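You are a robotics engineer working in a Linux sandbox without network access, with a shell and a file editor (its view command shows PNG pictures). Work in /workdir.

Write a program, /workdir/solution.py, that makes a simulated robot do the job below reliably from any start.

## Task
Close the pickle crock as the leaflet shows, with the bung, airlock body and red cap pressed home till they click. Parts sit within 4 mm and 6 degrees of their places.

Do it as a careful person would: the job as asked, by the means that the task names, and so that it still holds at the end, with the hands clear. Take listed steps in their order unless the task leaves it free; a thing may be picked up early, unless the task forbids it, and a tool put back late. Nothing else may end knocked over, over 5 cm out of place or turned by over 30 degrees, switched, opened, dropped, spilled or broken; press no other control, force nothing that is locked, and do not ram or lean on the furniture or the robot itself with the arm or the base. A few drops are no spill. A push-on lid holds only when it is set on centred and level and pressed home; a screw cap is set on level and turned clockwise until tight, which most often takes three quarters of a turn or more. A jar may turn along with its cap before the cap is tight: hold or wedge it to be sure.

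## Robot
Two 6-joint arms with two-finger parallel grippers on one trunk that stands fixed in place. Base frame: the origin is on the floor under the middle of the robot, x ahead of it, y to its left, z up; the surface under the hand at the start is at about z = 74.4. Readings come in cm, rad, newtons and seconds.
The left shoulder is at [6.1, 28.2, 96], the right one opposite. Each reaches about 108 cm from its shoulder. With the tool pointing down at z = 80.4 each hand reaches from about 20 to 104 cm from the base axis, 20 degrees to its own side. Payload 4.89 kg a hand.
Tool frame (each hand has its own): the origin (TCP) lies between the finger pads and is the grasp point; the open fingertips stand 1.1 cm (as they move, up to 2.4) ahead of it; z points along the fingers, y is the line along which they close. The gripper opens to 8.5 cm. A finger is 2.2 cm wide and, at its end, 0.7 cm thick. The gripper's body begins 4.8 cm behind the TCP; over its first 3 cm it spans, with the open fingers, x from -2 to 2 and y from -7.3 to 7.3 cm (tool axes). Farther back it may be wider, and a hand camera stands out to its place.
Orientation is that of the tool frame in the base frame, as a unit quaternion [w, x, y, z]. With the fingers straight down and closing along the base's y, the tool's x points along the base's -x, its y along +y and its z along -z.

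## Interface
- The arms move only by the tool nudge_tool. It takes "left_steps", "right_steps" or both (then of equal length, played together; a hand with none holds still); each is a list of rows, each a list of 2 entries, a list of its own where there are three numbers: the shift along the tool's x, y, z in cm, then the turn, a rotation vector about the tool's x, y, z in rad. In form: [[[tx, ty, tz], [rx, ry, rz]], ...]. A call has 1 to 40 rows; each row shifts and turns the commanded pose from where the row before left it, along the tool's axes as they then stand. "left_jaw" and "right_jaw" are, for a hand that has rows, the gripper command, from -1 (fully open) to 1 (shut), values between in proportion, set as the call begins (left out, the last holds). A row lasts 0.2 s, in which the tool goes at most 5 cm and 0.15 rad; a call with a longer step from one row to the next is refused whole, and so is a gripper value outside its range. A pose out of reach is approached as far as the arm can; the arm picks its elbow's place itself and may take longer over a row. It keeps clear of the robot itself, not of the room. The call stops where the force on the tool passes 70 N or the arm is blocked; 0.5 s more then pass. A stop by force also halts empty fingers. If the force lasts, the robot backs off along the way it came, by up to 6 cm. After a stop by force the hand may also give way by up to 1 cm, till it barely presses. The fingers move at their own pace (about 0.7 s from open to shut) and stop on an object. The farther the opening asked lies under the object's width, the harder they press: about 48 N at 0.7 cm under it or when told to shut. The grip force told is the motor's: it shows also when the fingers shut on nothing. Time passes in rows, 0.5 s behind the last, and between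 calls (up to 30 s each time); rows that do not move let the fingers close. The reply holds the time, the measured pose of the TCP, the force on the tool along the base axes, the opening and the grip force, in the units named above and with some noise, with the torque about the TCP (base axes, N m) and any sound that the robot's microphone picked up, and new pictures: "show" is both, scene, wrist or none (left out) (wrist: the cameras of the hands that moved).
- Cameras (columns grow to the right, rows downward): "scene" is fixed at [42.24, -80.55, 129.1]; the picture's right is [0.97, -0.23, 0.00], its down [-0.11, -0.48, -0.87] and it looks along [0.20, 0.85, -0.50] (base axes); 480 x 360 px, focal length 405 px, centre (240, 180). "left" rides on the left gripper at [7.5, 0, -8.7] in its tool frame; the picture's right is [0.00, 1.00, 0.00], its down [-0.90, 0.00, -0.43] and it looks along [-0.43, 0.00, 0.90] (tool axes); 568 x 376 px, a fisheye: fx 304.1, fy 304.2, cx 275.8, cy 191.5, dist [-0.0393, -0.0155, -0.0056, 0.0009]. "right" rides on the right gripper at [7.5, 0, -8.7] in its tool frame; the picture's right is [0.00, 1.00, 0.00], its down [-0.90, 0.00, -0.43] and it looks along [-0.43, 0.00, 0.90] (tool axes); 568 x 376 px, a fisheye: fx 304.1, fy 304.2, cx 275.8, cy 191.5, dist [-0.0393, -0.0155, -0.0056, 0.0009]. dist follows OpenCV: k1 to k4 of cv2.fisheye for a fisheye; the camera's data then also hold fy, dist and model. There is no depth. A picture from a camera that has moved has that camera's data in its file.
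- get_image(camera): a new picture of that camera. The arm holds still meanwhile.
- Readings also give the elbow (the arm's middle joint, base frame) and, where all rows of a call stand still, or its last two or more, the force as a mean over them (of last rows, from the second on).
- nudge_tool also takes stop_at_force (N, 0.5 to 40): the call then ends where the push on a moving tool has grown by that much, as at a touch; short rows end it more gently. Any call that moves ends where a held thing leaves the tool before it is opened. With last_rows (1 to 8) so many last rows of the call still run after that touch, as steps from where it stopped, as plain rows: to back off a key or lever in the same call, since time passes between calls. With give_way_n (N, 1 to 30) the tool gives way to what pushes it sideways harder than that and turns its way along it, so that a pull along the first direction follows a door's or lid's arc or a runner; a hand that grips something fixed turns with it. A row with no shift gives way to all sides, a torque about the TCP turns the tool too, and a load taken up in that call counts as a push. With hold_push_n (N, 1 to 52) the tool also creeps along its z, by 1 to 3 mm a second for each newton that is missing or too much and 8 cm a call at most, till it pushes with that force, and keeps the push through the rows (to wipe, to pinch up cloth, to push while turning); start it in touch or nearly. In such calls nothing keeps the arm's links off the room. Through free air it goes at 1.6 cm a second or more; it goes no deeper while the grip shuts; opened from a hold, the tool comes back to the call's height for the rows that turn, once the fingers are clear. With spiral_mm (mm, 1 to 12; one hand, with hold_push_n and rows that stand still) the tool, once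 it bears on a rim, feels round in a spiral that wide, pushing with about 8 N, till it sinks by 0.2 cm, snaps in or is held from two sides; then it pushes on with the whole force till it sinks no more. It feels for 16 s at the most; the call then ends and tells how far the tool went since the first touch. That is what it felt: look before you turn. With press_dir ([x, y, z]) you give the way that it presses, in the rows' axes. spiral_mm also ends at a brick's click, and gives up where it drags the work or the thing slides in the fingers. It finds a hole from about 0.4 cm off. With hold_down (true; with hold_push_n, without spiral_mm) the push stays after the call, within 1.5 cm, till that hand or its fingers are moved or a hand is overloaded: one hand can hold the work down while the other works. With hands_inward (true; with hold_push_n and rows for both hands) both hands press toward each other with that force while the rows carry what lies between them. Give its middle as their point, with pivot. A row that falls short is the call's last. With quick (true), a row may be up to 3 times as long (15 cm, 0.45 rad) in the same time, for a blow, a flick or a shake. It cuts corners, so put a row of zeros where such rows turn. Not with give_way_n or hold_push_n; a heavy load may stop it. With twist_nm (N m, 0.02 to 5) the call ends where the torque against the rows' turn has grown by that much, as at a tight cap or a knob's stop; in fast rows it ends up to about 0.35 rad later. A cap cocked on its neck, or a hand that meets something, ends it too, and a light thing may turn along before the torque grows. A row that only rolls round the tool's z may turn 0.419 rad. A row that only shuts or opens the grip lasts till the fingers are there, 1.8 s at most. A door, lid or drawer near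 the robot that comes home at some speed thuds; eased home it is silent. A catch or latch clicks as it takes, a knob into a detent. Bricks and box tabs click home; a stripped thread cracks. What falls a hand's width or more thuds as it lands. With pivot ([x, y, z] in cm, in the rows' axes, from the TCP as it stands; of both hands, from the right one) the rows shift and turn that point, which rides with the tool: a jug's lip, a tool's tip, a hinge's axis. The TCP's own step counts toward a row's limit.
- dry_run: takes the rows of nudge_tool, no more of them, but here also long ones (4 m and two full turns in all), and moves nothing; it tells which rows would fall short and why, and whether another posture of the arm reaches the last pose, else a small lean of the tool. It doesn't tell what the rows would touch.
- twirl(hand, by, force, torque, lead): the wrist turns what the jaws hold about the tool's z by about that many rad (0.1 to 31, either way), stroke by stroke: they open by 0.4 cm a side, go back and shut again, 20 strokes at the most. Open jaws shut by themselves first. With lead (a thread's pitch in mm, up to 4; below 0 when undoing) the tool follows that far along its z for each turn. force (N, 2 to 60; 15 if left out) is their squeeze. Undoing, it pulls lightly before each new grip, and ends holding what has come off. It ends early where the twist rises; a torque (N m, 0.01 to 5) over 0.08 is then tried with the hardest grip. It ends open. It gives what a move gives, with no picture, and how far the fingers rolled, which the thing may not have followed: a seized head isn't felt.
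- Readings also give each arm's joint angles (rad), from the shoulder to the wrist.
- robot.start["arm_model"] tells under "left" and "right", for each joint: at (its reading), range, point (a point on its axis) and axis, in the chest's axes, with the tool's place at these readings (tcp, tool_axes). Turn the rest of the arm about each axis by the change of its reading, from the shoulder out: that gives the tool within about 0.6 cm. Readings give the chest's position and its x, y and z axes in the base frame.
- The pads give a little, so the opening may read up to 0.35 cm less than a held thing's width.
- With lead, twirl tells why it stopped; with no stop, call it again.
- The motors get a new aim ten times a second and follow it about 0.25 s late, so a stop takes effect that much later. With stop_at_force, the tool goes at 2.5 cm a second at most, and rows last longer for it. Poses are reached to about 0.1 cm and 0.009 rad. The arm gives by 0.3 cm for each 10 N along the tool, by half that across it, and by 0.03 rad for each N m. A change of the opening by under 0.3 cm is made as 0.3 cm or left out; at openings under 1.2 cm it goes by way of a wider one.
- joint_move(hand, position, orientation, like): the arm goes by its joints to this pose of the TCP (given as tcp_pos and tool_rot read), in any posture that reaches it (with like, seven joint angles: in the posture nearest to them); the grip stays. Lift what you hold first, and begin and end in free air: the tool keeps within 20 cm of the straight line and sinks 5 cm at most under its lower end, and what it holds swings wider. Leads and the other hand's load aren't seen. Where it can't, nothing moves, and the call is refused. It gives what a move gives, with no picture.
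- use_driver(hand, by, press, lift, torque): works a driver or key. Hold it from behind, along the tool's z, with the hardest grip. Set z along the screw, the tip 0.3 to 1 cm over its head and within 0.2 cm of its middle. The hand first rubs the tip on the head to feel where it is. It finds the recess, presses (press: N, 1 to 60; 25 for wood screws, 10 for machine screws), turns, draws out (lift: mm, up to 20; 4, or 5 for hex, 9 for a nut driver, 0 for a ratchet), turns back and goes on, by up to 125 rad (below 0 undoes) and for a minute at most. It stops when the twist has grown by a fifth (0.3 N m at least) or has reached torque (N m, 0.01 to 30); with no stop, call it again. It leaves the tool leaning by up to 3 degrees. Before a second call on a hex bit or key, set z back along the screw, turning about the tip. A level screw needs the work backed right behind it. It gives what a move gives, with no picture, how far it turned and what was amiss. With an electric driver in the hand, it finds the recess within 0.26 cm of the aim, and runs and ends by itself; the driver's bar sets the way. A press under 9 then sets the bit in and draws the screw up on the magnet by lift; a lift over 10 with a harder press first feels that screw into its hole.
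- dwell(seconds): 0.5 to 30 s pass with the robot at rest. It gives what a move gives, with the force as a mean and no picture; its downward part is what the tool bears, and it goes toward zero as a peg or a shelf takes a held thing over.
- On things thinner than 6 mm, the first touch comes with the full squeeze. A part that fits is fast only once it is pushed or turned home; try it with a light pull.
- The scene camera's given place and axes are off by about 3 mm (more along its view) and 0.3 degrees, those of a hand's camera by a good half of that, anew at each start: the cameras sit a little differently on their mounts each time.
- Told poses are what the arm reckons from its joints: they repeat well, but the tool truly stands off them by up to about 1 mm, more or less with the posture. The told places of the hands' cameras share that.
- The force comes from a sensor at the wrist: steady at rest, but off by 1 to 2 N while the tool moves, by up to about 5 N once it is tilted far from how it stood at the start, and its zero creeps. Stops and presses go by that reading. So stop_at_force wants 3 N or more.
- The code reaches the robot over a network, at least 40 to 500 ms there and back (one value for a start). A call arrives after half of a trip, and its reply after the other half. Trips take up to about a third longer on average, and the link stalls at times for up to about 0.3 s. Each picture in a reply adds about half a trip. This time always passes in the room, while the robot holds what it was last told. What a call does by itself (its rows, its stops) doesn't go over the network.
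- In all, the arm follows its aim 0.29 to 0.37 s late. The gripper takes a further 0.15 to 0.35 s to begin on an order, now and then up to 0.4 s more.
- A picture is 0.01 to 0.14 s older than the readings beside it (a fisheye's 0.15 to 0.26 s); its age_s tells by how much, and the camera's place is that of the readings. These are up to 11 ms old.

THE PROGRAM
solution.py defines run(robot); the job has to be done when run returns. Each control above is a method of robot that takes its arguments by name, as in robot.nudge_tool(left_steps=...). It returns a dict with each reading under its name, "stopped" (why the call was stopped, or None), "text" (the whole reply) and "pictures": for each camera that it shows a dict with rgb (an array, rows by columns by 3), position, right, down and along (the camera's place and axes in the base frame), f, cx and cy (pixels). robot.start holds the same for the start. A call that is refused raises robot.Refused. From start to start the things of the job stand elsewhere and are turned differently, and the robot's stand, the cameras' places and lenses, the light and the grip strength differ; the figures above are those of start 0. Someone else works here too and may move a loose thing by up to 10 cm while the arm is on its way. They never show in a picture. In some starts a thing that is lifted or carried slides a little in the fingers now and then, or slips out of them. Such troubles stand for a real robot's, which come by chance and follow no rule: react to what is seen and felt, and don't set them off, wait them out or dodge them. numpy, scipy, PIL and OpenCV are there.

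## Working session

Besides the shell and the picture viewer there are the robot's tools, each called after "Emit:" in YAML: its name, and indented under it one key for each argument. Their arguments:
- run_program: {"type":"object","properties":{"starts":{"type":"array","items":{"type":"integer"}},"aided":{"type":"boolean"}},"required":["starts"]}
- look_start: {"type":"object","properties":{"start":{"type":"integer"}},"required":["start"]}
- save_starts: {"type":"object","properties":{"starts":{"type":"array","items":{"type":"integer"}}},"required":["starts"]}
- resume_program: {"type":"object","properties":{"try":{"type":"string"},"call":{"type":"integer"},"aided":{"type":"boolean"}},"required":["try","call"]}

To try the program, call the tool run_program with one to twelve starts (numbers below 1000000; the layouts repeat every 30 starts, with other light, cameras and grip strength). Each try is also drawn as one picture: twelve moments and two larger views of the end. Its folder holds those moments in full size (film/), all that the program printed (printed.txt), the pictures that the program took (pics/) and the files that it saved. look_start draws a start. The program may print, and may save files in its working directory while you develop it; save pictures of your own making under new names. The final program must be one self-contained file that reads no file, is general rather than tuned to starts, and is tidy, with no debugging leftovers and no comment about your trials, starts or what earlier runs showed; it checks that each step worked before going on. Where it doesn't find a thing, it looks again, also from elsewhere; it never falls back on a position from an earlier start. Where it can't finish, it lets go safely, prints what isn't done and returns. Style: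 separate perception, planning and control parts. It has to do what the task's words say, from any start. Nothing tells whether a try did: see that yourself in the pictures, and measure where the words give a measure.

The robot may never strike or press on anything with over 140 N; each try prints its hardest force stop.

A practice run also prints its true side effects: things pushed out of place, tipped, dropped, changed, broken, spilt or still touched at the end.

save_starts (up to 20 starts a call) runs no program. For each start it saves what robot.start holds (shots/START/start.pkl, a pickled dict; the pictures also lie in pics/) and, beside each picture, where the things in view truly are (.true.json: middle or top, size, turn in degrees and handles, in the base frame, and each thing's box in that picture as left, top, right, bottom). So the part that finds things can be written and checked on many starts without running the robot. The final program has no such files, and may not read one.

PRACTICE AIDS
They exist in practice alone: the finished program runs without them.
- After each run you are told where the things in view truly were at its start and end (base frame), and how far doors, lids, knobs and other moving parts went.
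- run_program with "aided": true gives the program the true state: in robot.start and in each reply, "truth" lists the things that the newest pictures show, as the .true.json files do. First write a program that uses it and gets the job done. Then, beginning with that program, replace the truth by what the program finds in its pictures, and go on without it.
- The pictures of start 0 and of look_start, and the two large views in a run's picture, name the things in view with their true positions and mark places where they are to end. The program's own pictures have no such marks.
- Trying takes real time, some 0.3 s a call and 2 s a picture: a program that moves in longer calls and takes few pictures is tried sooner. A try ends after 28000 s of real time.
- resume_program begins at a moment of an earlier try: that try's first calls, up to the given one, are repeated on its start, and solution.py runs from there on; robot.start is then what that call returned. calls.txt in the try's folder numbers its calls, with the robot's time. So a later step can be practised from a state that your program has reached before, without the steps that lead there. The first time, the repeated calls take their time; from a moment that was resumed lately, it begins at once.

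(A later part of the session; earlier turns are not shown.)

```bash
cd /workdir && cat src/d_plan.py
```

```text
# ======================================================================================
# Planning: the leaflet's steps, reach and clearance, grasps and routes
# ======================================================================================

@dataclass(frozen=True)
class Grip:
    """Where the pads take a part: its width there, the span along its axis, and how far off it."""
    width: float
    low: float
    high: float
    off_axis: float = 0.0
    squeeze: float = 0.9


GRIPS = {PLATE: Grip(1.56, 2.6, 4.7), WEIGHT: Grip(5.8, 0.55, 1.7), GASKET: Grip(1.15, 0.3, 0.9, off_axis=6.125),
         LID: Grip(4.2, 1.1, 2.9), BUNG: Grip(3.4, 1.4, 2.5, squeeze=0.6), BODY: Grip(3.5, 3.0, 6.2),
         FLOAT: Grip(2.2, 2.2, 3.2, squeeze=0.5), CAP: Grip(4.3, 0.3, 1.4)}


@dataclass(frozen=True)
class Step:
    """A step of the leaflet. The heights are those of the part's foot over the table."""
    name: str
    shape: Shape
    guide: Shape          # what it goes into or onto
    clear: float          # above all that is already in the crock
    entered: float        # below all that a badly aimed part could catch on
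    release: float        # as far down as the fingers can take it
    home: float           # where it ends
    most_tilt: float = 0  # how far the tool may lean from the vertical while setting it in
    snaps: bool = False


STEPS = (Step("brine plate", PLATE, CROCK, 14.6, 8.1, 7.5, 7.5),
         Step("first weight", WEIGHT, PLATE, 14.6, 8.9, 8.1, 7.9),
         Step("second weight", WEIGHT, PLATE, 14.6, 10.3, 9.6, 9.6),
         Step("gasket", GASKET, CROCK, 14.6, 14.6, 14.25, 13.0),
         Step("lid", LID, CROCK, 14.6, 14.35, 13.9, 13.9, most_tilt=0.55),
         Step("bung", BUNG, LID, 16.8, 16.7, 15.6, 15.6, snaps=True),
         Step("airlock body", BODY, BUNG, 18.1, 17.2, 16.1, 16.1, most_tilt=1.1, snaps=True),
         Step("float", FLOAT, BODY, 23.3, 21.8, 21.1, 19.3),
         Step("red cap", CAP, BODY, 23.3, 23.0, 22.45, 22.45, snaps=True))

YAWS = np.radians(np.arange(-180, 180, 15))
HOVER = 5.5
PARKED_HAND = Shape("other hand", tubes=((0, 11.0, 0, 35.0),))


def parking(side):
    return Pose(np.array([35.0, 39.0 * SIDES[side], 110.0]), TOOL_DOWN)


def survey_stations(side):
    """High poses from which a hand's camera covers its half of the worktop."""
    places = ((72, 39), (72, 14), (46, 14), (46, 39))
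    return [Pose(np.array([x, y * SIDES[side], 108.0]), TOOL_DOWN) for x, y in places]


def tool_rotation(yaw, tilt):
    """Fingers down, tilted toward the camera's side by tilt, then turned about the vertical."""
    return turn(UP * yaw) @ turn(Y * tilt) @ TOOL_DOWN


def yaw_of(tool):
    return np.arctan2(-tool.R[0, 1], tool.R[1, 1])


class Arm:
    """The kinematics of one arm in its elbow-up posture; the right arm is the left one mirrored."""

    def __init__(self, start, side):
        model = start["arm_model"][side]
        self.mirror = np.array([1.0, SIDES[side], 1.0])
        joints = np.array(model["point"]) * self.mirror
        across = np.array(model["axis"][1]) * self.mirror * SIDES[side]
        self.base = joints[0] + np.array(start["chest position"]) * self.mirror
        self.offsets = (joints - joints[0]) @ across
        flat = joints - self.offsets[:, None] * across
        self.upper, self.fore = norm(flat[3] - flat[2]), norm(flat[4] - flat[3])
        to_tool = np.array(model["tcp"]) * self.mirror - joints[5]
        self.wrist = abs(to_tool @ (np.array(model["axis"][5]) * self.mirror))
        self.hand = np.sqrt(to_tool @ to_tool - self.wrist ** 2)
        self.limits = np.delete(np.array(model["range"]), 2, 0) + [0.08, -0.08]
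        self.limits[2, 0], self.limits[4] = 0.25, (0.4, np.pi - 0.4)

    def solve(self, poses):
        """For tool poses: the joint angles, whether they are reached, and points along the links."""
        p, x, z = (np.array(vectors) * self.mirror for vectors in
                   zip(*((pose.p, pose.R[:, 0], pose.axis) for pose in poses)))
        wrist = p - self.hand * z - self.base
        swing = (np.arctan2(wrist[:, 1], wrist[:, 0])
                 - np.arcsin(np.clip(self.offsets[5] / norm(wrist[:, :2]), -1, 1)))
        ahead = np.stack([np.cos(swing), np.sin(swing), 0 * swing], -1)
        across = np.cross(UP, ahead)
        link = unit(np.cross(z, across))
        knuckle = wrist - self.wrist * link
        out, up = (knuckle * ahead).sum(1), knuckle[:, 2]
        bend = np.arccos(np.clip((out ** 2 + up ** 2 - self.upper ** 2 - self.fore ** 2)
                                 / (2 * self.upper * self.fore), -1, 1))
        lift = np.arctan2(out, up) - np.arctan2(self.fore * np.sin(bend), self.upper + self.fore * np.cos(bend))
        pitch = np.arctan2(-link[:, 2], (link * ahead).sum(1))
        joints = np.stack([-swing, lift, bend, lift + bend - pitch, np.arccos(-(z * across).sum(1).clip(-1, 1)),
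                           np.arctan2((x * np.cross(z, link)).sum(1), -(x * link).sum(1))], 1)
        reached = ((joints > self.limits[:, 0]) & (joints < self.limits[:, 1])).all(1) & (out > 8)
        elbow = self.upper * (np.sin(lift)[:, None] * ahead + np.cos(lift)[:, None] * UP)
        fore_end = knuckle - self.offsets[5] * across
        bars = ((elbow + self.offsets[1] * across, elbow, 3), (elbow, fore_end, 10),
                (fore_end + 2 * across, knuckle, 5), (knuckle - 3 * link, wrist, 5), (wrist - 4 * z, wrist + 9 * z, 5))
        links = np.concatenate([np.linspace(*bar, axis=1) for bar in bars], 1)
        return joints, reached, (links + self.base) * self.mirror

    def rotation(self, joints):
        """The tool's axes at these joint angles."""
        ahead, pitch = heading(-joints[0]), joints[1] + joints[2] - joints[3]
        across, link = np.cross(UP, ahead), np.cos(pitch) * ahead - np.sin(pitch) * UP
        z = np.sin(joints[4]) * np.cross(across, link) - np.cos(joints[4]) * across
        x = np.sin(joints[5]) * np.cross(z, link) - np.cos(joints[5]) * link
        x, z = x * self.mirror, z * self.mirror
        return np.stack([x, np.cross(z, x), z], 1)

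    def drawn_in(self, pose):
        """The pose, moved level toward the arm's base as far as is needed to reach it."""
        inward = unit(at_height(self.base * self.mirror - pose.p, 0))
        poses = [pose.shifted(inward * distance) for distance in range(40)]
        return poses[self.solve(poses)[1].argmax()]

    def leg(self, start, goal):
        """Poses along a straight line; the tool turns the way that the wrist's joints allow."""
        joints = self.solve([start, goal])[0]
        change = abs(joints[1] - joints[0])
        swept = sum(norm(rotvec(self.rotation(a).T @ self.rotation(b)))
                    for a, b in zip(np.linspace(*joints, 7), np.linspace(*joints, 7)[1:]))
        count = int(max(norm(goal.p - start.p) / 2.0, swept / 0.06, change[5] / 0.07)) + 1
        return [Pose(p, self.rotation(q)) for p, q in zip(np.linspace(start.p, goal.p, count + 1)[1:-1],
                                                          np.linspace(*joints, count + 1)[1:-1])] + [goal]


PAD_BALLS = 12


def gripper_balls(opening):
    """Balls (x, y, z, radius) that cover the pads, the rest of the gripper and its camera."""
    tip, inner = fingertip(opening), opening / 2
    fingers = ((0.8, inner + 0.35, tip - 0.35, 0.4), (0.6, inner + 0.65, tip - 1.5, 0.65),
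               (0.6, inner + 0.65, tip - 3.0, 0.7), (0.7, inner + 2.0, tip - 5.2, 1.1),
               (0.9, inner / 2 + 3.9, -6.0, 1.25), (0.9, 5.8, -8.2, 1.25), (0.0, 2.0, -7.0, 2.3))
    return np.array([(sx * x, sy * y, z, radius) for x, y, z, radius in fingers for sx in (1, -1) for sy in (1, -1)]
                    + [(0, 0, -12.5, 4.4), (-4.3, 0, -10.2, 2.5), (8.1, 0, -9.9, 2.3), (5.3, 0, -11.6, 1.2)])


def distance_to(thing, points):
    """How far points lie outside a thing; for the worktop, from its walls."""
    x, y, z = np.moveaxis(thing.pose.inward(points), -1, 0)
    if thing.shape is WORKTOP:
        return np.minimum(WORKTOP_DEPTH - x, WORKTOP_HALF_WIDTH - y) + WALL_GAP
    if thing.shape is LEAFLET:
        before = (LEAFLET_RUN * z - LEAFLET_HEIGHT * x) / np.hypot(LEAFLET_RUN, LEAFLET_HEIGHT)
        return np.max([before, abs(y) - LEAFLET_HALF_WIDTH, z - LEAFLET_HEIGHT], 0) - 0.4
    out = np.hypot(x, y)
    gaps = [np.stack([np.maximum(inner - out, out - outer), np.maximum(low - z, z - high)], -1)
            for inner, outer, low, high in thing.shape.tubes]
    return np.min([norm(np.maximum(gap, 0)) + np.minimum(gap.max(-1), 0) for gap in gaps], 0)


def standing_grasps(part):
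    """Ways to take a part that stands on either end, in groups that leave it sitting alike in the hand."""
    grip, height = GRIPS[part.shape], part.shape.height
    way_up = np.sign(part.pose.axis[2])
    low = grip.low if way_up > 0 else max(height - grip.high, 0.4 * height - 0.3)
    frame = Pose(part.middle, turn(np.cross(UP, way_up * part.pose.axis)))
    groups = []
    for tilt in np.radians([0, -10, -20, -30, -38, -45, 10, 20, 30, 38, 45]):
        for wall in (1, -1) if grip.off_axis else (0,):
            toward_corner = np.clip(1.5 * np.sin(tilt), -0.45, 0.45)
            contact = np.array([-toward_corner, wall * grip.off_axis, fingertip(grip.width)])
            level = low - height / 2 + (PAD_HALF_WIDTH - abs(toward_corner)) * abs(np.sin(tilt))
            rotations = [tool_rotation(yaw, tilt) for yaw in YAWS]
            groups.append([frame.times(Pose(UP * level - R @ contact, R)) for R in rotations])
    return groups


def lying_grasps(part):
    """Ways to take a part that lies on its side, with the fingers slanting toward one of its ends."""
    axis, floor = part.pose.axis, part.hull()[:, 2].min()
    point = part.point(1.85 if part.shape is BUNG else 4.6 if part.shape is BODY else 0.6 * part.shape.height)
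    groups = []
    for toward_foot in np.radians([45, 52, 38, 30, 20, 10, 0, -15, -30, -45]):
        depth = min(1.1, (point[2] - floor - 0.4 - PAD_HALF_WIDTH * abs(np.sin(toward_foot))) / np.cos(toward_foot))
        for way in (1, -1):
            R = tool_rotation(np.arctan2(way * axis[1], way * axis[0]), way * toward_foot)
            groups.append([Pose(point - R[:, 2] * (fingertip(GRIPS[part.shape].width) - depth), R)])
    return groups


def tool_for(held, target, yaw):
    """The tool pose, turned by yaw, that brings a part held so (in the tool frame) to the target."""
    axis = held.pose.axis
    slant = np.arctan2(axis[0], -axis[2])
    tilt = min(((slant + way * target.lean + np.pi) % (2 * np.pi) - np.pi for way in (1, -1)), key=abs)
    R = tool_rotation(yaw, tilt)
    if target.lean < 0.3:
        R = turn(np.cross(R @ axis, target.pose.axis)) @ R
    return Pose(target.middle - R @ held.middle, R)


def in_tool(part, tool):
    return Thing(part.shape, tool.inverse().times(part.pose))


def in_base(held, tool):
    return Thing(held.shape, tool.times(held.pose))


def squared_up(held):
    """A part in the tool frame as it sits once the pads have closed on it."""
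    held = held.turned(turn(np.cross(held.pose.axis, unit(held.pose.axis * [1, 0, 1]))))
    return held.shifted(Y * (np.copysign(GRIPS[held.shape].off_axis, held.middle[1]) - held.middle[1]))


def seat_of(step, scene):
    """Where a step's part belongs: centred on the part that guides it."""
    guide = next((part for part in scene.fitted if part.shape is step.guide), scene.crock)
    return upright(step.shape, guide.point(guide.shape.height), scene.table + step.home)


def sits_in(part, seat):
    """Whether a part as seen sits in its seat. A picture tells a small part's height and lean less well."""
    offset = part.middle - seat.middle
    doubt = max(1.0, 4.0 / part.shape.radius)
    return norm(offset[:2]) < 0.4 and abs(offset[2]) < 0.3 * doubt and part.lean < 0.05 * doubt


def sighting(step, seated):
    """The pose over the seat from which the camera sees the crock past the held part."""
    wide = step.shape in (PLATE, LID)
    back = -unit(at_height(seated.R[:, 0], 0)) * (2.5 if wide else 0)
    return seated.shifted(UP * (step.clear - step.home + (4.0 if wide else 2.0)) + back)


@dataclass(frozen=True, eq=False)
class Transfer:
    """Who takes a part and how; with a stopover it is set down there to be taken anew."""
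    side: str
    grasp: Pose
    stopover: Thing = None


class Planner:
    """Chooses hands, grasps and routes that are within reach and keep clear of things."""

    def __init__(self, start):
        self.arms = {side: Arm(start, side) for side in SIDES}
        self.scene = None

    def clearance(self, side, poses, opening, without=(), held=None, pads=True):
        """For each tool pose, the least gap between the arm and the scene; negative if out of reach."""
        _, reached, links = self.arms[side].solve(poses)
        gaps = np.full(len(poses), -9.0)
        if not reached.any():
            return gaps
        balls = gripper_balls(opening)[0 if pads else PAD_BALLS:]
        if held:
            balls = np.concatenate([balls, np.pad(held.hull(12), ((0, 0), (0, 1)), constant_values=0.15)])
        hand = np.array([pose.outward(balls[:, :3]) for pose, ok in zip(poses, reached) if ok])
        points = np.concatenate([hand, links[reached]], 1)
        radii = np.concatenate([balls[:, 3], np.full(links.shape[1], 4.8)])
        other = next(name for name in SIDES if name != side)
        things = self.scene.things(without) + [Thing(PARKED_HAND, Pose(parking(other).p - 3 * UP, np.eye(3)))]
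        over_table = np.where(radii > 1, points[..., 2] - self.scene.table + 1, np.inf)
        gaps[reached] = (np.min([over_table] + [distance_to(thing, points) for thing in things], 0) - radii).min(1)
        return gaps

    def awkwardness(self, side, poses, gaps):
        """A cost for tight gaps, a stretched elbow and a far-turned wrist; infinite where it can't be done."""
        joints = self.arms[side].solve(poses)[0]
        cost = (3 * ramp(gaps, 2.5, 0.3) ** 2 + ramp(joints[:, 2], 0.55, 0.25) + 0.08 * joints[:, 5] ** 2
                + ramp(abs(joints[:, 4] - np.pi / 2), 0.7, 1.2))
        return np.where(gaps > 0.3, cost, np.inf)

    def grasp_costs(self, side, part, poses):
        opening = GRIPS[part.shape].width + 1.6
        gaps = np.min([self.clearance(side, [pose.shifted(UP * rise) for pose in poses], opening, [part])
                       for rise in (0, HOVER / 2, HOVER)], 0)
        return self.awkwardness(side, poses, gaps) + [1.5 * angle_between(pose.axis, -UP) for pose in poses]

    def seating_costs(self, side, step, held):
        """The cost of setting a held part in its seat, for each of YAWS."""
        poses = [tool_for(held, seat_of(step, self.scene), yaw) for yaw in YAWS]
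        tilt = angle_between(poses[0].axis, -UP)
        opening = GRIPS[step.shape].width + 0.8
        above = [sighting(step, pose) for pose in poses]
        lowest = [pose.shifted(UP * (step.release - step.home)) for pose in poses]
        inside = self.scene.stack if step.release < CROCK.height - 1 else ()
        gaps = np.minimum(self.clearance(side, above, opening),
                          self.clearance(side, lowest, opening, inside, pads=False))
        return self.awkwardness(side, above, gaps) + 2.5 * tilt ** 2

    def stopover_costs(self, side, held, spot, without=()):
        """The cost of setting a held part down as the spot shows, for each of YAWS."""
        poses = [tool_for(held, spot, yaw) for yaw in YAWS]
        opening = GRIPS[held.shape].width + 1.6
        gaps = np.min([self.clearance(side, [pose.shifted(UP * rise) for pose in poses], opening, without)
                       for rise in (0, HOVER)], 0)
        return self.awkwardness(side, poses, gaps) + 2.5 * angle_between(poses[0].axis, -UP) ** 2

    def options(self, part):
        """The best grasp of each group for each hand, as (cost, side, grasp), cheapest first."""
        found = []
        for side in SIDES:
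            for poses in standing_grasps(part) if np.sin(part.lean) < 0.3 else lying_grasps(part):
                costs = self.grasp_costs(side, part, poses)
                if np.isfinite(costs.min()):
                    found.append((costs.min(), side, poses[costs.argmin()]))
        return sorted(found, key=lambda option: option[0])

    def direct(self, part, step, busy=None):
        """The cheapest way to take a part straight to its seat, or None."""
        best, least = None, np.inf
        for cost, side, grasp in self.options(part):
            held = in_tool(part, grasp)
            if cost < least and angle_between(held.pose.axis, -UP) < step.most_tilt + 0.02:
                cost += self.seating_costs(side, step, held).min() + 0.2 * (side != busy)
                if cost < least:
                    best, least = Transfer(side, grasp), cost
        return best

    def free_spots(self, part):
        """Places on the worktop with room for the part and the hand, the handiest first."""
        spots = self.scene.crock.pose.p + grid(40, 2.5)
        room = np.min([footprint_gap(thing, spots) - (7 if thing.shape in (CROCK, LEAFLET, WORKTOP) else 0)
                       for thing in self.scene.things([part])], 0) - max(part.shape.radius, part.shape.height / 2)
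        reach = np.max([norm((spots - arm.base * arm.mirror)[:, :2]) for arm in self.arms.values()], 0)
        cost = norm(spots - part.middle) + 3 * np.maximum(reach - 82, 0) + 4 * np.maximum(6 - room, 0)
        chosen = []
        for spot in spots[room > 2][np.argsort(cost[room > 2])]:
            if all(norm(spot - earlier) > 6 for earlier in chosen):
                chosen.append(spot)
        return chosen[:8]

    def transfer(self, part, step, busy):
        """A direct transfer if there is one, else one that leaves the part handier than it lies now."""
        direct = self.direct(part, step, busy)
        if direct:
            return direct
        lean = np.pi / 2 if part.shape is BODY or part.lean > 2 else 0.0
        options = self.options(part)[:8]
        for place in self.free_spots(part):
            spot = upright(part.shape, place, 0).turned(turn(Y * lean)).resting(self.scene.table)
            costs = [cost + self.stopover_costs(side, in_tool(part, grasp), spot, [part]).min()
                     for cost, side, grasp in options]
            if costs and np.isfinite(min(costs)):
                return Transfer(*options[int(np.argmin(costs))][1:], spot)
        return None

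    def spare_spot(self, side, part, held):
        """Where a held part can be set aside."""
        lean = np.pi / 2 if part.shape is BODY else 0.0
        spots = [upright(part.shape, place, 0).turned(turn(Y * lean)).resting(self.scene.table)
                 for place in self.free_spots(part)]
        return min(spots, key=lambda spot: self.stopover_costs(side, held, spot).min())

    def stopover_pose(self, side, step, held, spot, now):
        """The tool pose for setting a part down so that it can be taken well from there, or None."""
        poses = [tool_for(held, spot, yaw) for yaw in YAWS]
        costs = self.stopover_costs(side, held, spot) + [0.3 * norm(rotvec(pose.R @ now.R.T)) for pose in poses]
        ranked = [poses[k] for k in np.argsort(costs) if np.isfinite(costs[k])]
        if held.shape is BODY:
            ranked = (pose for pose in ranked if self.direct(in_base(held, pose), step))
        return next(iter(ranked), None)

    def pressing(self, seat, opening, busy):
        """A hand and the pose in which its fingertips bear on top of a seated part, or None."""
        top = seat.point(seat.shape.height)
        found = []
        for side in SIDES:
            for tilt in (0, -0.25, -0.5):
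                poses = [Pose(top + UP * 0.8 * abs(np.sin(tilt)) - R[:, 2] * fingertip(opening), R)
                         for R in (tool_rotation(yaw, tilt) for yaw in YAWS)]
                above = [pose.shifted(UP * 3) for pose in poses]
                costs = self.awkwardness(side, above, self.clearance(side, above, opening))
                found.append((costs.min() - 10 * tilt + 0.5 * (side != busy), side, poses[costs.argmin()]))
        best = min(found, key=lambda option: option[0])
        return best[1:] if np.isfinite(best[0]) else None

    def viewpoints(self, point, distance, busy, avoid=()):
        """Hands and poses that look at a point from about a distance and not along the avoided views."""
        found = []
        for side in SIDES:
            settings = [(tool_rotation(yaw, tilt), abs(tilt), factor) for yaw in YAWS[::2]
                        for tilt in (0, -0.3, -0.55) for factor in (1, 1.3, 1.7)]
            sight = unit(np.array([-0.33, 0, 1]))
            poses = [Pose(point - R @ (CAMERA_MOUNT + sight * distance * factor), R) for R, _, factor in settings]
            costs = self.awkwardness(side, poses, self.clearance(side, poses, FULL_OPENING) - 1)
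            for pose, cost, (_, tilt, factor) in zip(poses, costs, settings):
                eye = pose.outward(CAMERA_MOUNT)
                if np.isfinite(cost):
                    cost += 5 * hides(self.scene.crock, point + UP + grid(3, 3), eye).mean()
                    cost += sum(3 * ramp(angle_between(eye - point, view.camera.p - point), 0.45, 0) for view in avoid)
                    found.append((cost + tilt + 2 * factor + 0.8 * (side != busy), side, pose))
        return [option[1:] for option in sorted(found, key=lambda option: option[0])]

    def route(self, side, start, goal, opening, held=None, without=()):
        """Closely spaced poses from start to goal: up, across and down, as low as is safe; or None."""
        arm = self.arms[side]
        ends = self.clearance(side, [start, goal], opening, without, held)
        lowest = max(start.p[2], goal.p[2])
        home = at_height(arm.base * arm.mirror + 45 * X - 14 * SIDES[side] * Y, 0)
        for margin in (2.0, 0.6):
            for detour in (0, 0.4, 0.8):
                for height in [lowest, *np.arange(lowest + 3, self.scene.table + 42, 3)]:
                    over = [arm.drawn_in(Pose(at_height(pose.p, height), pose.R)) for pose in (start, goal)]
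                    if detour:
                        via = (1 - detour) * (over[0].p + over[1].p) / 2 + detour * (home + UP * height)
                        over[1:1] = [Pose(via, start.R), Pose(via, goal.R)]
                    corners = [start, *over, goal]
                    poses = [pose for a, b in zip(corners, corners[1:]) for pose in arm.leg(a, b)]
                    places = np.array([pose.p for pose in poses])
                    needed = np.min([end - 0.15 + 0.1 * np.maximum(norm((places - pose.p)[:, :2]) - 1, 0)
                                     for end, pose in zip(ends, (start, goal))], 0).clip(-1, margin)
                    rolls = arm.solve([start, *poses])[0][:, 5]
                    if abs(np.diff(rolls)).max() < 1 and (
                            self.clearance(side, poses, opening, without, held) > needed)[1:].all():
                        return poses
        return None
```

```bash
cd /workdir && cat src/e_control.py src/f_job.py
```

```text
# ======================================================================================
# Control: moving a hand, gripping, feeling and pressing
# ======================================================================================

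STILL = [[0.0, 0.0, 0.0], [0.0, 0.0, 0.0]]
MOST_ROWS = 40
LONGEST_SHIFT, LONGEST_TURN = 4.2, 0.145
TOUCH_FORCE = 5.0
PRESS_FORCES = (15.0, 28.0, 40.0, 52.0)
ARM_STIFFNESS = 19.4


class Mishap(Exception):
    """Something did not go as planned, so the job has to look again."""


def jaw_for(opening):
    return float(np.clip(1 - 2 * opening / FULL_OPENING, -1, 1))


def rows_needed(start, goal, shift=LONGEST_SHIFT):
    return int(max(norm(goal.p - start.p) / shift, norm(rotvec(start.R.T @ goal.R)) / LONGEST_TURN)) + 1


def between(start, goal, share):
    return Pose(start.p + share * (goal.p - start.p), start.R @ turn(share * rotvec(start.R.T @ goal.R)))


def straight(start, goal, count):
    return [between(start, goal, (k + 1) / count) for k in range(count)]


class Hand:
    """One arm with its readings, its commanded pose (aim) and the part it holds (in the tool frame)."""

    def __init__(self, robot, side):
        self.robot, self.side = robot, side
        self.mount = None
        self.held = None
        self.clicked = False
        self.readings = 0
        self.read(robot.start)

    def read(self, reply, in_touch=False):
        """Take in a reply. The commanded pose is not told: it is averaged from poses reached in free air."""
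        w, x, y, z = reply[f"{self.side}_tool_rot"]
        self.pose = Pose(np.array(reply[f"{self.side}_tcp_pos"], float), Rotation.from_quat([x, y, z, w]).as_matrix())
        self.opening = reply[f"{self.side}_grip_width"]
        self.squeeze = reply[f"{self.side}_grip_force"]
        if not in_touch:
            self.readings += 1
            self.aim = between(self.aim, self.pose, 1 / self.readings) if self.readings > 1 else self.pose

    def forget_aim(self):
        self.aim, self.readings = self.pose, 0

    def view(self, reply):
        picture = reply["pictures"][self.side]
        tool = Pose(np.array(reply[f"{self.side}_tcp_pos"], float), told_camera(picture).R @ CAMERA_AXES)
        return View(picture, tool.times(self.mount), tool, reply[f"{self.side}_grip_width"])

    def rows_through(self, poses):
        rows = []
        for pose in poses:
            rows.append([self.aim.inward(pose.p).tolist(), rotvec(self.aim.R.T @ pose.R).tolist()])
            self.aim = pose
        return rows

    def send(self, rows, opening=None, in_touch=False, **options):
        if opening is not None:
            options[f"{self.side}_jaw"] = jaw_for(opening)
        reply = self.robot.nudge_tool(**{f"{self.side}_steps": rows}, **options)
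        self.read(reply, in_touch)
        self.clicked |= any(sound in (reply.get("heard") or "") for sound in ("snap", "click"))
        if self.held and (not self.grips(self.held.shape) or "left the tool" in (reply["stopped"] or "")):
            name, self.held = self.held.shape.name, None
            self.forget_aim()
            raise Mishap(f"the {name} slipped out of the fingers")
        return reply

    def check_arrival(self, reply):
        if reply["stopped"] or norm(self.pose.p - self.aim.p) > 0.6:
            self.forget_aim()
            raise Mishap(f"the {self.side} hand did not get where it was sent ({reply['stopped'] or 'fell short'})")

    def follow(self, poses, opening=None):
        """Go through closely spaced poses in free air, leaving out those that lie on the way anyhow."""
        kept = [self.aim]
        for pose, following in zip(poses, poses[1:]):
            detour = norm(pose.p - kept[-1].p) + norm(following.p - pose.p) - norm(following.p - kept[-1].p)
            if detour > 0.05 or rows_needed(kept[-1], following) > 1:
                kept += straight(kept[-1], pose, rows_needed(kept[-1], pose))
        kept += straight(kept[-1], poses[-1], rows_needed(kept[-1], poses[-1]))
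        for first in range(1, len(kept), MOST_ROWS):
            self.check_arrival(self.send(self.rows_through(kept[first:first + MOST_ROWS]), opening))

    def move(self, goal, shift=1.5):
        self.check_arrival(self.send(self.rows_through(straight(self.aim, goal, rows_needed(self.aim, goal, shift)))))

    def rise(self, distance):
        """Go straight up, gently at first. The first row also takes back what a press left in the aim."""
        here = Pose(at_height(self.aim.p, self.pose.p[2]), self.aim.R)
        heights = [h for h in (0.3, 0.8, *np.arange(1.6, distance, 1.5)) if h < distance] + [distance]
        self.check_arrival(self.send(self.rows_through([here.shifted(UP * height) for height in heights])))

    def lower(self, z):
        """Go straight down to a height, or until the hand bears on something; tells how far it fell short."""
        for _ in range(4):
            before = self.pose.p[2]
            goal = Pose(at_height(self.aim.p, z), self.aim.R)
            poses = straight(self.aim, goal, min(rows_needed(self.aim, goal, 0.35), MOST_ROWS))
            if not self.send(self.rows_through(poses), in_touch=True, stop_at_force=TOUCH_FORCE)["stopped"]:
                break
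            self.aim, self.readings = Pose(at_height(goal.p, self.pose.p[2]), goal.R), min(self.readings, 2)
            if before - self.pose.p[2] < 0.1 or self.pose.p[2] - z < 0.9:
                break
        return self.pose.p[2] - z

    def look(self):
        """A view from this hand's camera and one from the fixed camera."""
        reply = self.send([STILL] * 2, in_touch=True, show="both")
        fixed = reply["pictures"]["scene"]
        return self.view(reply), View(fixed, told_camera(fixed))

    def grips(self, shape):
        give = 1.3 if shape is BUNG else 0.5
        return self.squeeze > 2.5 and -give < self.opening - GRIPS[shape].width < 0.4

    def take(self, part):
        """Close on a part that stands between the fingers."""
        grip, opening = GRIPS[part.shape], self.opening
        self.send([STILL] * 2, grip.width - grip.squeeze, in_touch=True)
        if not self.grips(part.shape):
            self.send([STILL], opening, in_touch=True)
            raise Mishap(f"the fingers did not get hold of the {part.shape.name}")
        self.held = squared_up(in_tool(part, self.pose))

    def let_go(self, gap):
        """Open by a gap; gives the part as it was left."""
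        part, self.held = in_base(self.held, self.pose), None
        self.send([STILL] * 2, GRIPS[part.shape].width + gap, in_touch=True)
        return part

    def push(self, force, **options):
        """Press straight down; the aim then lies as much deeper as the arm gives."""
        self.send([STILL] * 8, in_touch=True, hold_push_n=force, press_dir=(-UP @ self.aim.R).tolist(), **options)
        self.aim, self.readings = Pose(self.pose.p - UP * force / ARM_STIFFNESS, self.aim.R), 0

    def press_home(self):
        """Press harder and harder, with the firmest grip on a held part, until something clicks."""
        if self.held and not self.clicked:
            self.send([STILL] * 2, 0.0, in_touch=True)
        for force in PRESS_FORCES:
            if not self.clicked:
                self.push(force)


def move_together(robot, hands, goals, **options):
    """Move both hands, open, on straight lines."""
    count = max(rows_needed(hand.aim, goal) for hand, goal in zip(hands, goals))
    for hand, goal in zip(hands, goals):
        options[f"{hand.side}_steps"] = hand.rows_through(straight(hand.aim, goal, count)) + [STILL] * 2
        options[f"{hand.side}_jaw"] = jaw_for(FULL_OPENING)
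    reply = robot.nudge_tool(**options)
    for hand in hands:
        if reply["stopped"]:
            hand.forget_aim()
        hand.read(reply)
    return reply


# ======================================================================================
# The job: the leaflet's steps in their order, each checked and retried
# ======================================================================================

MOST_TRIES = 8


class Job:
    """One hand works at a time while the other stays parked."""

    def __init__(self, robot):
        self.robot = robot
        self.hands = {side: Hand(robot, side) for side in SIDES}
        self.hand = self.hands["left"]
        self.planner = Planner(robot.start)
        self.scene = None
        self.steps = list(STEPS)
        self.left_on_crock = False

    # ---- getting about

    def travel(self, goal, opening=None):
        hand = self.hand
        poses = self.planner.route(hand.side, hand.aim, goal, max(opening or 0, hand.opening), hand.held)
        if poses is None:
            raise Mishap(f"the {hand.side} hand has no clear way")
        hand.follow(poses, opening)

    def park(self):
        self.travel(parking(self.hand.side))

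    def change_hand(self, side):
        if side != self.hand.side:
            self.park()
            self.hand = self.hands[side]

    # ---- looking

    def survey(self, replies=()):
        """Look over the whole worktop with both hands, which start and end high up."""
        hands, replies = list(self.hands.values()), list(replies)
        for goals in zip(*(survey_stations(side) for side in SIDES)):
            replies.append(move_together(self.robot, hands, goals, show="wrist"))
        move_together(self.robot, hands, [parking(side) for side in SIDES])
        for hand in hands:
            hand.mount = hand.mount or find_mount([reply["pictures"][hand.side] for reply in replies])
        views = [hand.view(reply) for hand in hands for reply in replies]
        scene = read_scene(views, [step.shape for step in self.steps], self.scene)
        if scene is None:
            raise Mishap("the crock is not to be seen")
        self.scene = self.planner.scene = scene

    def look(self):
        """A view from the working hand; on the side it notes whether the crock has been moved."""
        views = self.hand.look()
        self.scene.follow_crock(views, [in_base(self.hand.held, self.hand.pose)] if self.hand.held else [])
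        return views[0]

    def look_at(self, point, distance, count):
        """Views of a point from several sides."""
        views = []
        for _ in range(count):
            for side, pose in self.planner.viewpoints(point, distance, self.hand.side, views)[:5]:
                start = self.hand.aim if side == self.hand.side else parking(side)
                if self.planner.route(side, start, pose, FULL_OPENING):
                    self.change_hand(side)
                    self.travel(pose, FULL_OPENING)
                    views.append(self.look())
                    break
        return views

    def inspect(self, part):
        """Look at a loose part closely, to tell how it lies."""
        scene = self.scene
        chart = TableMap(self.look_at(part.middle, 19, 2), scene.table, scene.stack)
        found, score = chart.fit_at(part.shape, at_height(part.middle, scene.table))
        if score < least_score(part.shape):
            raise Mishap(f"the {part.shape.name} is no longer where it was seen")
        return scene.update(part, found)

    def next_part(self, step):
        """The loose part for a step: one that lies on the crock, or else the nearest."""
        parts = [part for part in self.scene.loose if part.shape is step.shape]
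        if not parts:
            raise Mishap(f"the {step.name} is not to be seen")
        return min(parts, key=lambda part: (not self.scene.on_crock(part), norm(part.middle - self.hand.pose.p)))

    # ---- handling

    def pick(self, part, transfer):
        self.change_hand(transfer.side)
        hand = self.hand
        self.travel(transfer.grasp.shifted(UP * HOVER), GRIPS[part.shape].width + 1.6)
        found = find_near(part, [self.look()], 1.2, self.scene.stack)
        if found is None:
            raise Mishap(f"the {part.shape.name} is no longer where it was seen")
        self.scene.update(part, found)
        grasp = found.pose.times(part.pose.inverse()).times(transfer.grasp)
        hand.move(grasp.shifted(UP * (HOVER - 1.5)))
        try:
            if hand.lower(grasp.p[2]) > 0.4:
                raise Mishap(f"the fingers met something on their way to the {part.shape.name}")
            hand.take(found)
            self.scene.update(found, None)
            self.left_on_crock = self.scene.on_crock(found)
        finally:
            hand.rise(HOVER)

    def set_down(self, step, spot):
        """Set the held part on the table."""
        hand = self.hand
        pose = self.planner.stopover_pose(hand.side, step, hand.held, spot, hand.pose)
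        if pose is None:
            raise Mishap(f"there is no room to set the {step.name} down")
        self.travel(pose.shifted(UP * HOVER))
        self.check_hold(self.look())
        pose = tool_for(hand.held, spot, yaw_of(pose))
        hand.move(pose.shifted(UP * (HOVER - 1.5)))
        hand.lower(pose.p[2] - 0.6)
        self.scene.loose.append(hand.let_go(1.6).resting(self.scene.table))
        self.left_on_crock = False
        hand.rise(HOVER)

    def check_hold(self, view):
        """Note how the held part sits in the fingers now."""
        part = find_in_hand(in_base(self.hand.held, view.tool), view)
        self.hand.held = in_tool(part, view.tool)
        return part

    def line_up(self, step):
        """Carry the held part over its seat and look at both; gives the tool pose that takes it home."""
        hand = self.hand
        for _ in range(4):
            costs = self.planner.seating_costs(hand.side, step, hand.held)
            if not np.isfinite(costs.min()):
                break
            yaw = YAWS[costs.argmin()]
            expected = tool_for(hand.held, seat_of(step, self.scene), yaw)
            self.travel(sighting(step, expected))
            view = self.look()
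            seen = self.scene.refit([view], [self.check_hold(view)], step.guide)
            seated = tool_for(hand.held, seat_of(step, self.scene), yaw)
            if seen and norm(seated.p - expected.p) < 1.0:
                return seated
        raise Mishap(f"the {step.name} could not be lined up with its seat")

    def set_in(self, step):
        """Lower the held part into its seat, feeling for the way in if it catches on an edge."""
        hand = self.hand
        for _ in range(3):
            seated = self.line_up(step)
            level = seated.p[2] - step.home
            hand.move(seated.shifted(UP * (step.clear - step.home + 1.2)))
            hand.lower(level + step.release - 0.6)
            if hand.pose.p[2] > level + step.entered:
                hand.push(8.0, spiral_mm=5)
                hand.lower(level + step.release - 0.6)
            if hand.pose.p[2] < level + step.entered:
                return seated
            hand.rise(level + step.clear + 2 - hand.pose.p[2])
        raise Mishap(f"the {step.name} does not go in")

    def fit(self, step):
        """Set the held part in, press it home if it is a push fit, let go; gives a view of the result."""
        hand = self.hand
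        self.left_on_crock = True
        seated = self.set_in(step)
        if step.snaps:
            hand.press_home()
        hand.let_go(0.5 if step.shape is WEIGHT else 0.9)
        above = sighting(step, seated).shifted(UP * 1.5)
        hand.rise(above.p[2] - hand.pose.p[2])
        hand.follow([above], FULL_OPENING)
        return self.look()

    def press_from_above(self, step):
        """Press on top of a part that stands in its seat, with the fingertips."""
        opening = 2.4 if step.shape is BODY else 1.3
        choice = self.planner.pressing(seat_of(step, self.scene), opening, self.hand.side)
        if choice is None:
            raise Mishap(f"neither hand can press on the {step.name}")
        self.change_hand(choice[0])
        self.travel(choice[1].shifted(UP * 3), opening)
        if self.hand.lower(choice[1].p[2] - 0.7) > 0.3:
            self.hand.press_home()
        self.hand.rise(3.0)

    def check_seat(self, step, views):
        """Whether the step's part is home. If it lies on the crock in some other way, it is noted as loose."""
        scene = self.scene
        scene.refit(views, [seat_of(step, scene)])
        seat = seat_of(step, scene)
        if not self.clicked:
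            part = find_on_crock(seat, views, scene.table + step.clear, scene.stack)
            if part is None or not sits_in(part, seat):
                scene.loose += [part] if part else []
                return False
            if step.snaps:
                self.press_from_above(step)
                if not self.clicked:
                    raise Mishap(f"the {step.name} did not click")
        scene.fitted.append(find_near(seat, views, 0.3, scene.stack) or seat)
        return True

    # ---- the course of the job

    @property
    def clicked(self):
        return any(hand.clicked for hand in self.hands.values())

    def set_aside(self, step):
        part = in_base(self.hand.held, self.hand.pose)
        self.set_down(step, self.planner.spare_spot(self.hand.side, part, self.hand.held))

    def find_again(self, step):
        """After a mishap, learn anew where things are; tells whether the step's part is home already."""
        self.scene.loose = [part for part in self.scene.loose if not self.scene.on_crock(part)]
        if self.hand.held:
            self.set_aside(step)
        if self.left_on_crock:
            if self.check_seat(step, self.look_at(seat_of(step, self.scene).middle, 24, 2)):
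                return True
            if any(map(self.scene.on_crock, self.scene.loose)):
                return False
        self.park()
        self.survey()
        return False

    def attempt(self, step, unsure):
        """Take the step's part once; tells whether it is home afterwards."""
        if self.scene is None:
            self.survey([self.robot.start])
        elif unsure and self.find_again(step):
            return True
        part = self.next_part(step)
        if (unsure or part.lean > 0.1) and not self.scene.on_crock(part):
            part = self.inspect(part)
        transfer = self.planner.transfer(part, step, self.hand.side)
        if transfer is None:
            raise Mishap(f"neither hand can take the {step.name} where it lies")
        self.pick(part, transfer)
        if transfer.stopover:
            self.set_down(step, transfer.stopover)
            return False
        if not self.check_seat(step, [self.fit(step)]):
            raise Mishap(f"the {step.name} does not sit right")
        return True

    def do(self, step):
        """Carry out a step, with new tries after mishaps; tells whether it is done."""
        self.left_on_crock = unsure = False
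        for hand in self.hands.values():
            hand.clicked = False
        for _ in range(MOST_TRIES):
            try:
                if self.attempt(step, unsure):
                    return True
                unsure = False
            except Mishap as mishap:
                print(f"Looking again: {mishap}.")
                unsure = True
        return False

    def run(self):
        while self.steps and self.do(self.steps[0]):
            self.steps.pop(0)
        try:
            if self.hand.held:
                self.set_aside(self.steps[0])
            if self.scene:
                self.park()
        except Mishap as mishap:
            print(f"Not cleared away: {mishap}.")
        if self.steps:
            print("Not done: " + ", ".join(step.name for step in self.steps) + ".")
        else:
            print("The crock is closed.")


def run(robot):
    Job(robot).run()
```

```bash
cd /workdir && cat dev/wrap.py dev/lib.py dev/ed.py dev/lg.sh dev/e1.py dev/e2.py dev/v3.py; ls runs | tail -20
```

```text
# ---------------- dev wrapper (never part of the final file) ----------------
import pickle as _pk, time as _tm, traceback as _tb
np.set_printoptions(suppress=True, precision=2, linewidth=200)
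_N={'pickle crock':CROCK,'brine plate':PLATE,'crock weight':WEIGHT,'crock gasket':GASKET,'crock lid':LID,'airlock float':FLOAT,'rubber bung':BUNG,'airlock body':BODY,'airlock cap':CAP,'airlock holder':HOLDER}
_L=[]; _REC=[]; _S={'truth':[], 'n':0,'job':None}
def _log(*a): _L.append(' '.join(str(x) for x in a))
def _err(th):
    if th is None: return 'None'
    T=[t for t in _S['truth'] if _N.get(t['name']) is th.shape]
    s=f'{th.shape.name}@{th.middle} lean{np.degrees(th.lean):.0f}'
    if T:
        t=min(T,key=lambda t:norm(np.array(t['centre'])-th.middle)); s+=f" ERR{th.middle-t['centre']} truetilt{t['tilt']}"
    return s
def _raw(t): return t and (t.shape.name,t.pose.p,t.pose.R)
class _Robot:
    def __init__(s,r): s.r=r; s.start=r.start; s.Refused=r.Refused
    def __getattr__(s,k): return getattr(s.r,k)
    def nudge_tool(s,**k):
        rep=s.r.nudge_tool(**k); _S['n']+=1
        if rep.get('truth') is not None: _S['truth']=rep['truth']
        who='>'.join(f.name for f in _tb.extract_stack()[:-1] if f.name not in('run','do','send','<module>','<genexpr>','w','main','_run') and 'solution' in f.filename)
        h='left' if 'left_steps' in k else 'right'
        o={a:(round(b,2) if isinstance(b,float) else b) for a,b in k.items() if a in('hold_push_n','spiral_mm')}
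        _log(f"#{_S['n']} t{rep['time']} {h[0]} {who} n{len(k[h+'_steps'])}",o or '',rep[h+'_tcp_pos'],'F',rep[h+'_force'],'w',rep[h+'_grip_width'],rep[h+'_grip_force'],rep.get('heard') or '',(rep['stopped'] or '')[:60], 'REACH' if 'out of reach' in rep['text'] else '')
        if rep['pictures']:
            j=_S['job']; sc=j.scene
            _REC.append(dict(n=_S['n'],who=who,side=h,step=j.steps[0].name if j.steps else '',rep={a:({c:{e:f for e,f in d.items() if e!='rgb'} for c,d in b.items()} if a=='pictures' else b) for a,b in rep.items()},held=_raw(j.hand.held),
                stack=sc and [_raw(t) for t in sc.stack],loose=sc and [_raw(t) for t in sc.loose],fixtures=sc and [_raw(t) for t in sc.fixtures],table=sc and sc.table))
        return rep
def _watch(name,fmt):
    f=globals()[name]
    def w(*a,**k):
        r=f(*a,**k); _log('   ',name,fmt(r,*a)); return r
    globals()[name]=w
_watch('find_near',lambda r,t,v,reach,b=():f'{_err(r)} '+(f'moved{r.middle-t.middle} sc{edge_score(r,v,b):.2f}' if r else f'expected {_err(t)}'))
_watch('find_on_crock',lambda r,t,v,top,b:f'{_err(r)} '+(f'off{r.middle-t.middle} sc{edge_score(r,v,b):.2f} col{colour_share(r,v,b):.2f}' if r else ''))
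_watch('find_in_hand',lambda r,t,v:f'{_err(r)} moved{(r.middle-t.middle)@v.tool.R} sc{edge_score(r,[v]):.2f}')
_watch('read_scene',lambda r,*a:r and f'table {r.table:.2f} '+'; '.join(f'{t.shape.name[-5:]}{t.middle[:2].round(1)}'+(f'L{np.degrees(t.lean):.0f}' if t.lean>.1 else '') for t in r.things()))
_print=print
def print(*a): _print(f"[#{_S['n']}]",*a); _log('!!!',*a)
def run(robot):
    j=_S['job']=Job(_Robot(robot)); t0=_tm.process_time()
    try: j.run()
    except Exception: print(_tb.format_exc())
    finally:
        _log('cpu',_tm.process_time()-t0)
        open('log.txt','w').write('\n'.join(_L)+'\n')
        _pk.dump(dict(rec=_REC,mounts={s:h.mount and (h.mount.p,h.mount.R) for s,h in j.hands.items()}),open('rec.pkl','wb'))
import glob,pickle,sys,json,time,types
import numpy as np
src=''.join(open(f).read() for f in sorted(glob.glob('/workdir/src/*.py')))
open('/workdir/dev/sol.py','w').write(src)
from sol import *
import sol
from mont import mont
np.set_printoptions(suppress=True,precision=3,linewidth=170)
def q2R(q): return Rotation.from_quat([q[1],q[2],q[3],q[0]]).as_matrix()
TOLD={'left':np.array([7.409,.028,-8.643]),'right':np.array([7.659,.072,-8.795])}
NAMES={'pickle crock':CROCK,'brine plate':PLATE,'crock weight':WEIGHT,'crock gasket':GASKET,'crock lid':LID,'airlock float':FLOAT,'rubber bung':BUNG,'airlock body':BODY,'airlock cap':CAP,'airlock holder':HOLDER}
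def mkview(pic,h,mount,w=8.5):
    tool=told_camera(pic).times(Pose(TOLD[h],CAMERA_AXES.T).inverse())
    return View(pic,tool.times(mount),tool,w)
def tthing(t):
    sh=NAMES[t['name']]; R=turn(UP*np.radians(t['yaw']))@turn(X*np.radians(-t['tilt'])) if t['tilt']>20 else np.eye(3)
    return Thing(sh,Pose(np.array(t['centre'])-R[:,2]*sh.height/2,R))
def tablez(T): return np.mean([t['centre'][2]-t['size'][2]/2 for t in T if t['tilt']==0 and t['name'] in NAMES and t['foot_top_z'][0]<76])
def draw(view,things,blockers=(),s=1,im=None,col=(0,255,255),crop=None):
    if im is None: im=cv2.resize(view.picture['rgb'][...,::-1],None,fx=s,fy=s,interpolation=cv2.INTER_CUBIC)
    for t in things:
        for p in view.project(outline(t,view,blockers)[0]): cv2.circle(im,tuple((((p+.5)*s-.5)*16).astype(int).tolist()),12 if s>1.5 else 6,col,-1,cv2.LINE_AA,4)
    if crop is not None:
        c=view.project(things[0].middle)*s; im=cv2.getRectSubPix(im,(crop,crop),tuple(c.tolist()))
    return im
def survey(d):
    v=pickle.load(open(d+'/views.pkl','rb')); V=[]
    for h in SIDES:
        m=find_mount([r['pictures'][h] for r in v]); V+=[mkview(r['pictures'][h],h,m) for r in v]
    T={(t['name'],round(t['centre'][0]/3),round(t['centre'][1]/3)):t for r in v for t in r['truth']}
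    return V,list(T.values())
from lst import truth
def true_scene(s):
    T=truth(s); z=tablez(T)
    things=[tthing(t) for t in T if t['name'] in NAMES]
    fx=[t for t in things if t.shape is HOLDER]
    for t in T:
        if 'leaf' in t['name']:
            R=turn(UP*np.radians(t['yaw']+90)); fx.append(Thing(LEAFLET,Pose(at_height(np.array(t['centre'])-R[:,0]*9.65,z),R)))
    crock=[t for t in things if t.shape is CROCK][0]
    return Scene(crock,[],[t for t in things if t.shape not in (CROCK,HOLDER)],fx), pickle.load(open(f'/workdir/shots/{s}/start.pkl','rb'))
def yt(R):
    z=R[:,2]; y=R[:,1]; yaw=np.arctan2(-y[0],y[1]); Q=turn(-UP*yaw)@R@TOOL_DOWN
    return f'y{np.degrees(yaw):.0f} t{np.degrees(np.arctan2(Q[0,2],Q[2,2])):.0f}'
SH={s.name:s for s in (CROCK,PLATE,WEIGHT,GASKET,LID,BUNG,BODY,FLOAT,CAP,HOLDER,LEAFLET)}
def unraw(t): return t and Thing(SH[t[0]],Pose(t[1],t[2]))
class Rec:
    def __init__(s,d,r,mounts): s.__dict__.update(r); s.d=d; s.mounts=mounts; s.held=unraw(r['held']); s.stack=[unraw(t) for t in r['stack'] or []]; s.loose=[unraw(t) for t in r['loose'] or []]
    def pic(s,c):
        if 'rgb' in s.rep['pictures'][c]: return dict(s.rep['pictures'][c],rgb=cv2.imdecode(s.rep['pictures'][c]['rgb'],1))
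        return dict(s.rep['pictures'][c],rgb=np.ascontiguousarray(cv2.imread(f'{s.d}/pics/{s.num}_{c}.png')[...,::-1]))
    def view(s,h=None):
        h=h or s.side; p=s.pic(h)
        if h=='scene': return View(p,told_camera(p))
        tool=Pose(np.array(s.rep[h+'_tcp_pos']),told_camera(p).R@CAMERA_AXES)
        return View(p,tool.times(Pose(*s.mounts[h])),tool,s.rep[h+'_grip_width'])
    def true(s,shape,near=None):
        T=[t for t in s.rep.get('truth') or [] if NAMES.get(t['name']) is shape]
        if not T: return None
        return min(T,key=lambda t:0 if near is None else norm(np.array(t['centre'])-near))
def recs(pat):
    out=[]
    for d in sorted(glob.glob('/workdir/runs/'+pat)):
        try: D=pickle.load(open(d+'/rec.pkl','rb'))
        except FileNotFoundError: continue
        nums=sorted({f.split('/')[-1].split('_')[0] for f in glob.glob(d+'/pics/*.png')},key=int)[1:]
        out+=[Rec(d,dict(r,num=k),D['mounts']) for r,k in zip(D['rec'],nums[-len(D['rec']):])]
    return out
def label(im,t): cv2.putText(im,t,(3,14),0,.5,(0,0,255),1,cv2.LINE_AA); return im
FILES={'a':'a_head','b':'b_view','c':'c_find','d':'d_plan','e':'e_control','f':'f_job'}
def path(k): return f'/workdir/src/{FILES[k]}.py' if k in FILES else k
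def sub(k,a,b):
    s=open(path(k)).read(); assert s.count(a)==1,(k,a,s.count(a)); open(path(k),'w').write(s.replace(a,b))
def span(k,a,b,new):
    s=open(path(k)).read(); assert s.count(a)==1,(k,a,s.count(a)); i=s.index(a); j=s.index(b,i+1) if b else len(s); open(path(k),'w').write(s[:i]+new+s[j:])
#!/bin/bash
# lg.sh run from to
awk -v a=$2 -v b=$3 '/^#/{n=substr($1,2)+0} n>=a&&n<=b' /workdir/runs/$1/log.txt | sed -e 's/fit>set_in>//; s/line_up>//; s/travel>follow/go/; s/look>look/look/; s/stopped in row \([0-9]*\) ([a-z]* hand): the force on the tool changed.*/TOUCH\1/; s/truetilt/tt/; s/find_//; s/  */ /g' | cut -c1-${4:-150}
from lib import *
import collections
R=recs(sys.argv[1]); E=collections.defaultdict(list)
for r in R:
    if 'survey' in r.who or not r.stack or 'inspect' in r.who: continue
    v=r.view(); s=int(r.d.split('start')[-1])%30; z=tablez(truth(s))
    held=[in_base(r.held,v.tool)] if r.held else []
    if 'pick' in r.who:
        sh=[x.shape for x in STEPS if x.name==r.step][0]; t=r.true(sh,v.tool.p)
        if sh is BODY or not t: continue
        th=upright(sh,t['centre'],z); b=r.stack; key='pick '+sh.name
    elif 'fit' in r.who:
        t=r.true(CROCK)
        if not t: continue
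        th=upright(CROCK,t['centre'],z); b=r.stack[1:]+held+([] if held else [upright([x.shape for x in STEPS if x.name==r.step][0],t['centre'],z+[x.home for x in STEPS if x.name==r.step][0])]); key='crock '+r.step[-6:]+(' held' if held else '')
    else: continue
    f=refine(refine(th,[v],(1,1,.5,0,0,0),b),[v],(1,1,.5,0,0,0),b)
    e=(f.middle-th.middle)@turn(UP*yaw_of(v.tool)); E[key].append([*e,edge_score(f,[v],b)])
    if th.shape is CROCK: E['~'+r.d[-7:]+r.side].append([*e,r.table-z])
for k in sorted(E): print(f'{k:20s}',len(E[k]),np.mean(E[k],0).round(2),np.std(E[k],0).round(2))
for d in {r.d:r for r in R}.values(): print([ (d.mounts[h][0]-CAMERA_MOUNT).round(2) for h in SIDES])
from lib import *
import collections
R=[r for r in recs(sys.argv[1]) if r.who.endswith('fit>look>look')]
names=[s.name for s in STEPS]; O=collections.defaultdict(list)
def meancol(th,v,b):
    ring = np.array([heading(yaw) for yaw in np.linspace(0, 2 * np.pi, 24, endpoint=False)])
    p = th.pose.outward(np.concatenate([ring * (i + o) / 2 + UP * h for i, o, _, h in th.shape.tubes]))
    c=sample(v.colours,v.project(p))[v.sees(p,b)&~hides(th,p,v.camera.p)]
    r,g,b=np.median(np.log((c+10)/(TABLE_RGB+10)),0); return r-g,g-b,r
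for r in R:
    v=r.view(); k=names.index(r.step); sc=Scene(r.stack[0],r.stack[1:],[],[])
    sc.refit([v],[seat_of(STEPS[k],sc)])
    for kk,tag in ((k,'+'),(k+1,'-')):
        if kk==9: continue
        st=STEPS[kk]; seat=seat_of(st,sc); f=find_on_crock(seat,[v],sc.table+st.clear,sc.stack)
        g=f or seat
        O[(kk,tag)].append((edge_score(g,[v],sc.stack),colour_share(g,[v],sc.stack),*meancol(g,v,sc.stack),f is not None,bool(f and sits_in(f,seat))))
        sc.fitted.append(g)
for k in sorted(O):
    a=np.array(O[k],float); print(f'{names[k[0]][-6:]:6s}',k[1],len(a),'found',int(a[:,5].sum()),'sits',int(a[:,6].sum()),*[f'{n}[{a[:,i].min():.2f},{a[:,i].max():.2f}]' for i,n in enumerate(('sc','col','r-g','g-b','r'))])
from lib import *
ims=[]
R=recs('010*')
for key in ('float held','float free','airlock body held'):
  for r in R:
    if 'fit' in r.who and r.step+(' held' if r.held else ' free')==key:
        v=r.view(); sh=FLOAT if 'float' in key else BODY; t=r.true(sh)
        th=upright(sh,t['centre'],t['centre'][2]-sh.height/2)
        ims+=[draw(v,[th],s=2.5 if sh is FLOAT else 1.4,crop=330)]
mont(ims,5)
008_start63
008_start65
008_start70
008_start72
008_start73
008_start82
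008_start83
008_start84
008_start87
009_start0
009_start1
009_start13
009_start4
010_start0
010_start1
010_start13
010_start24
010_start27
010_start4
011_start0
```

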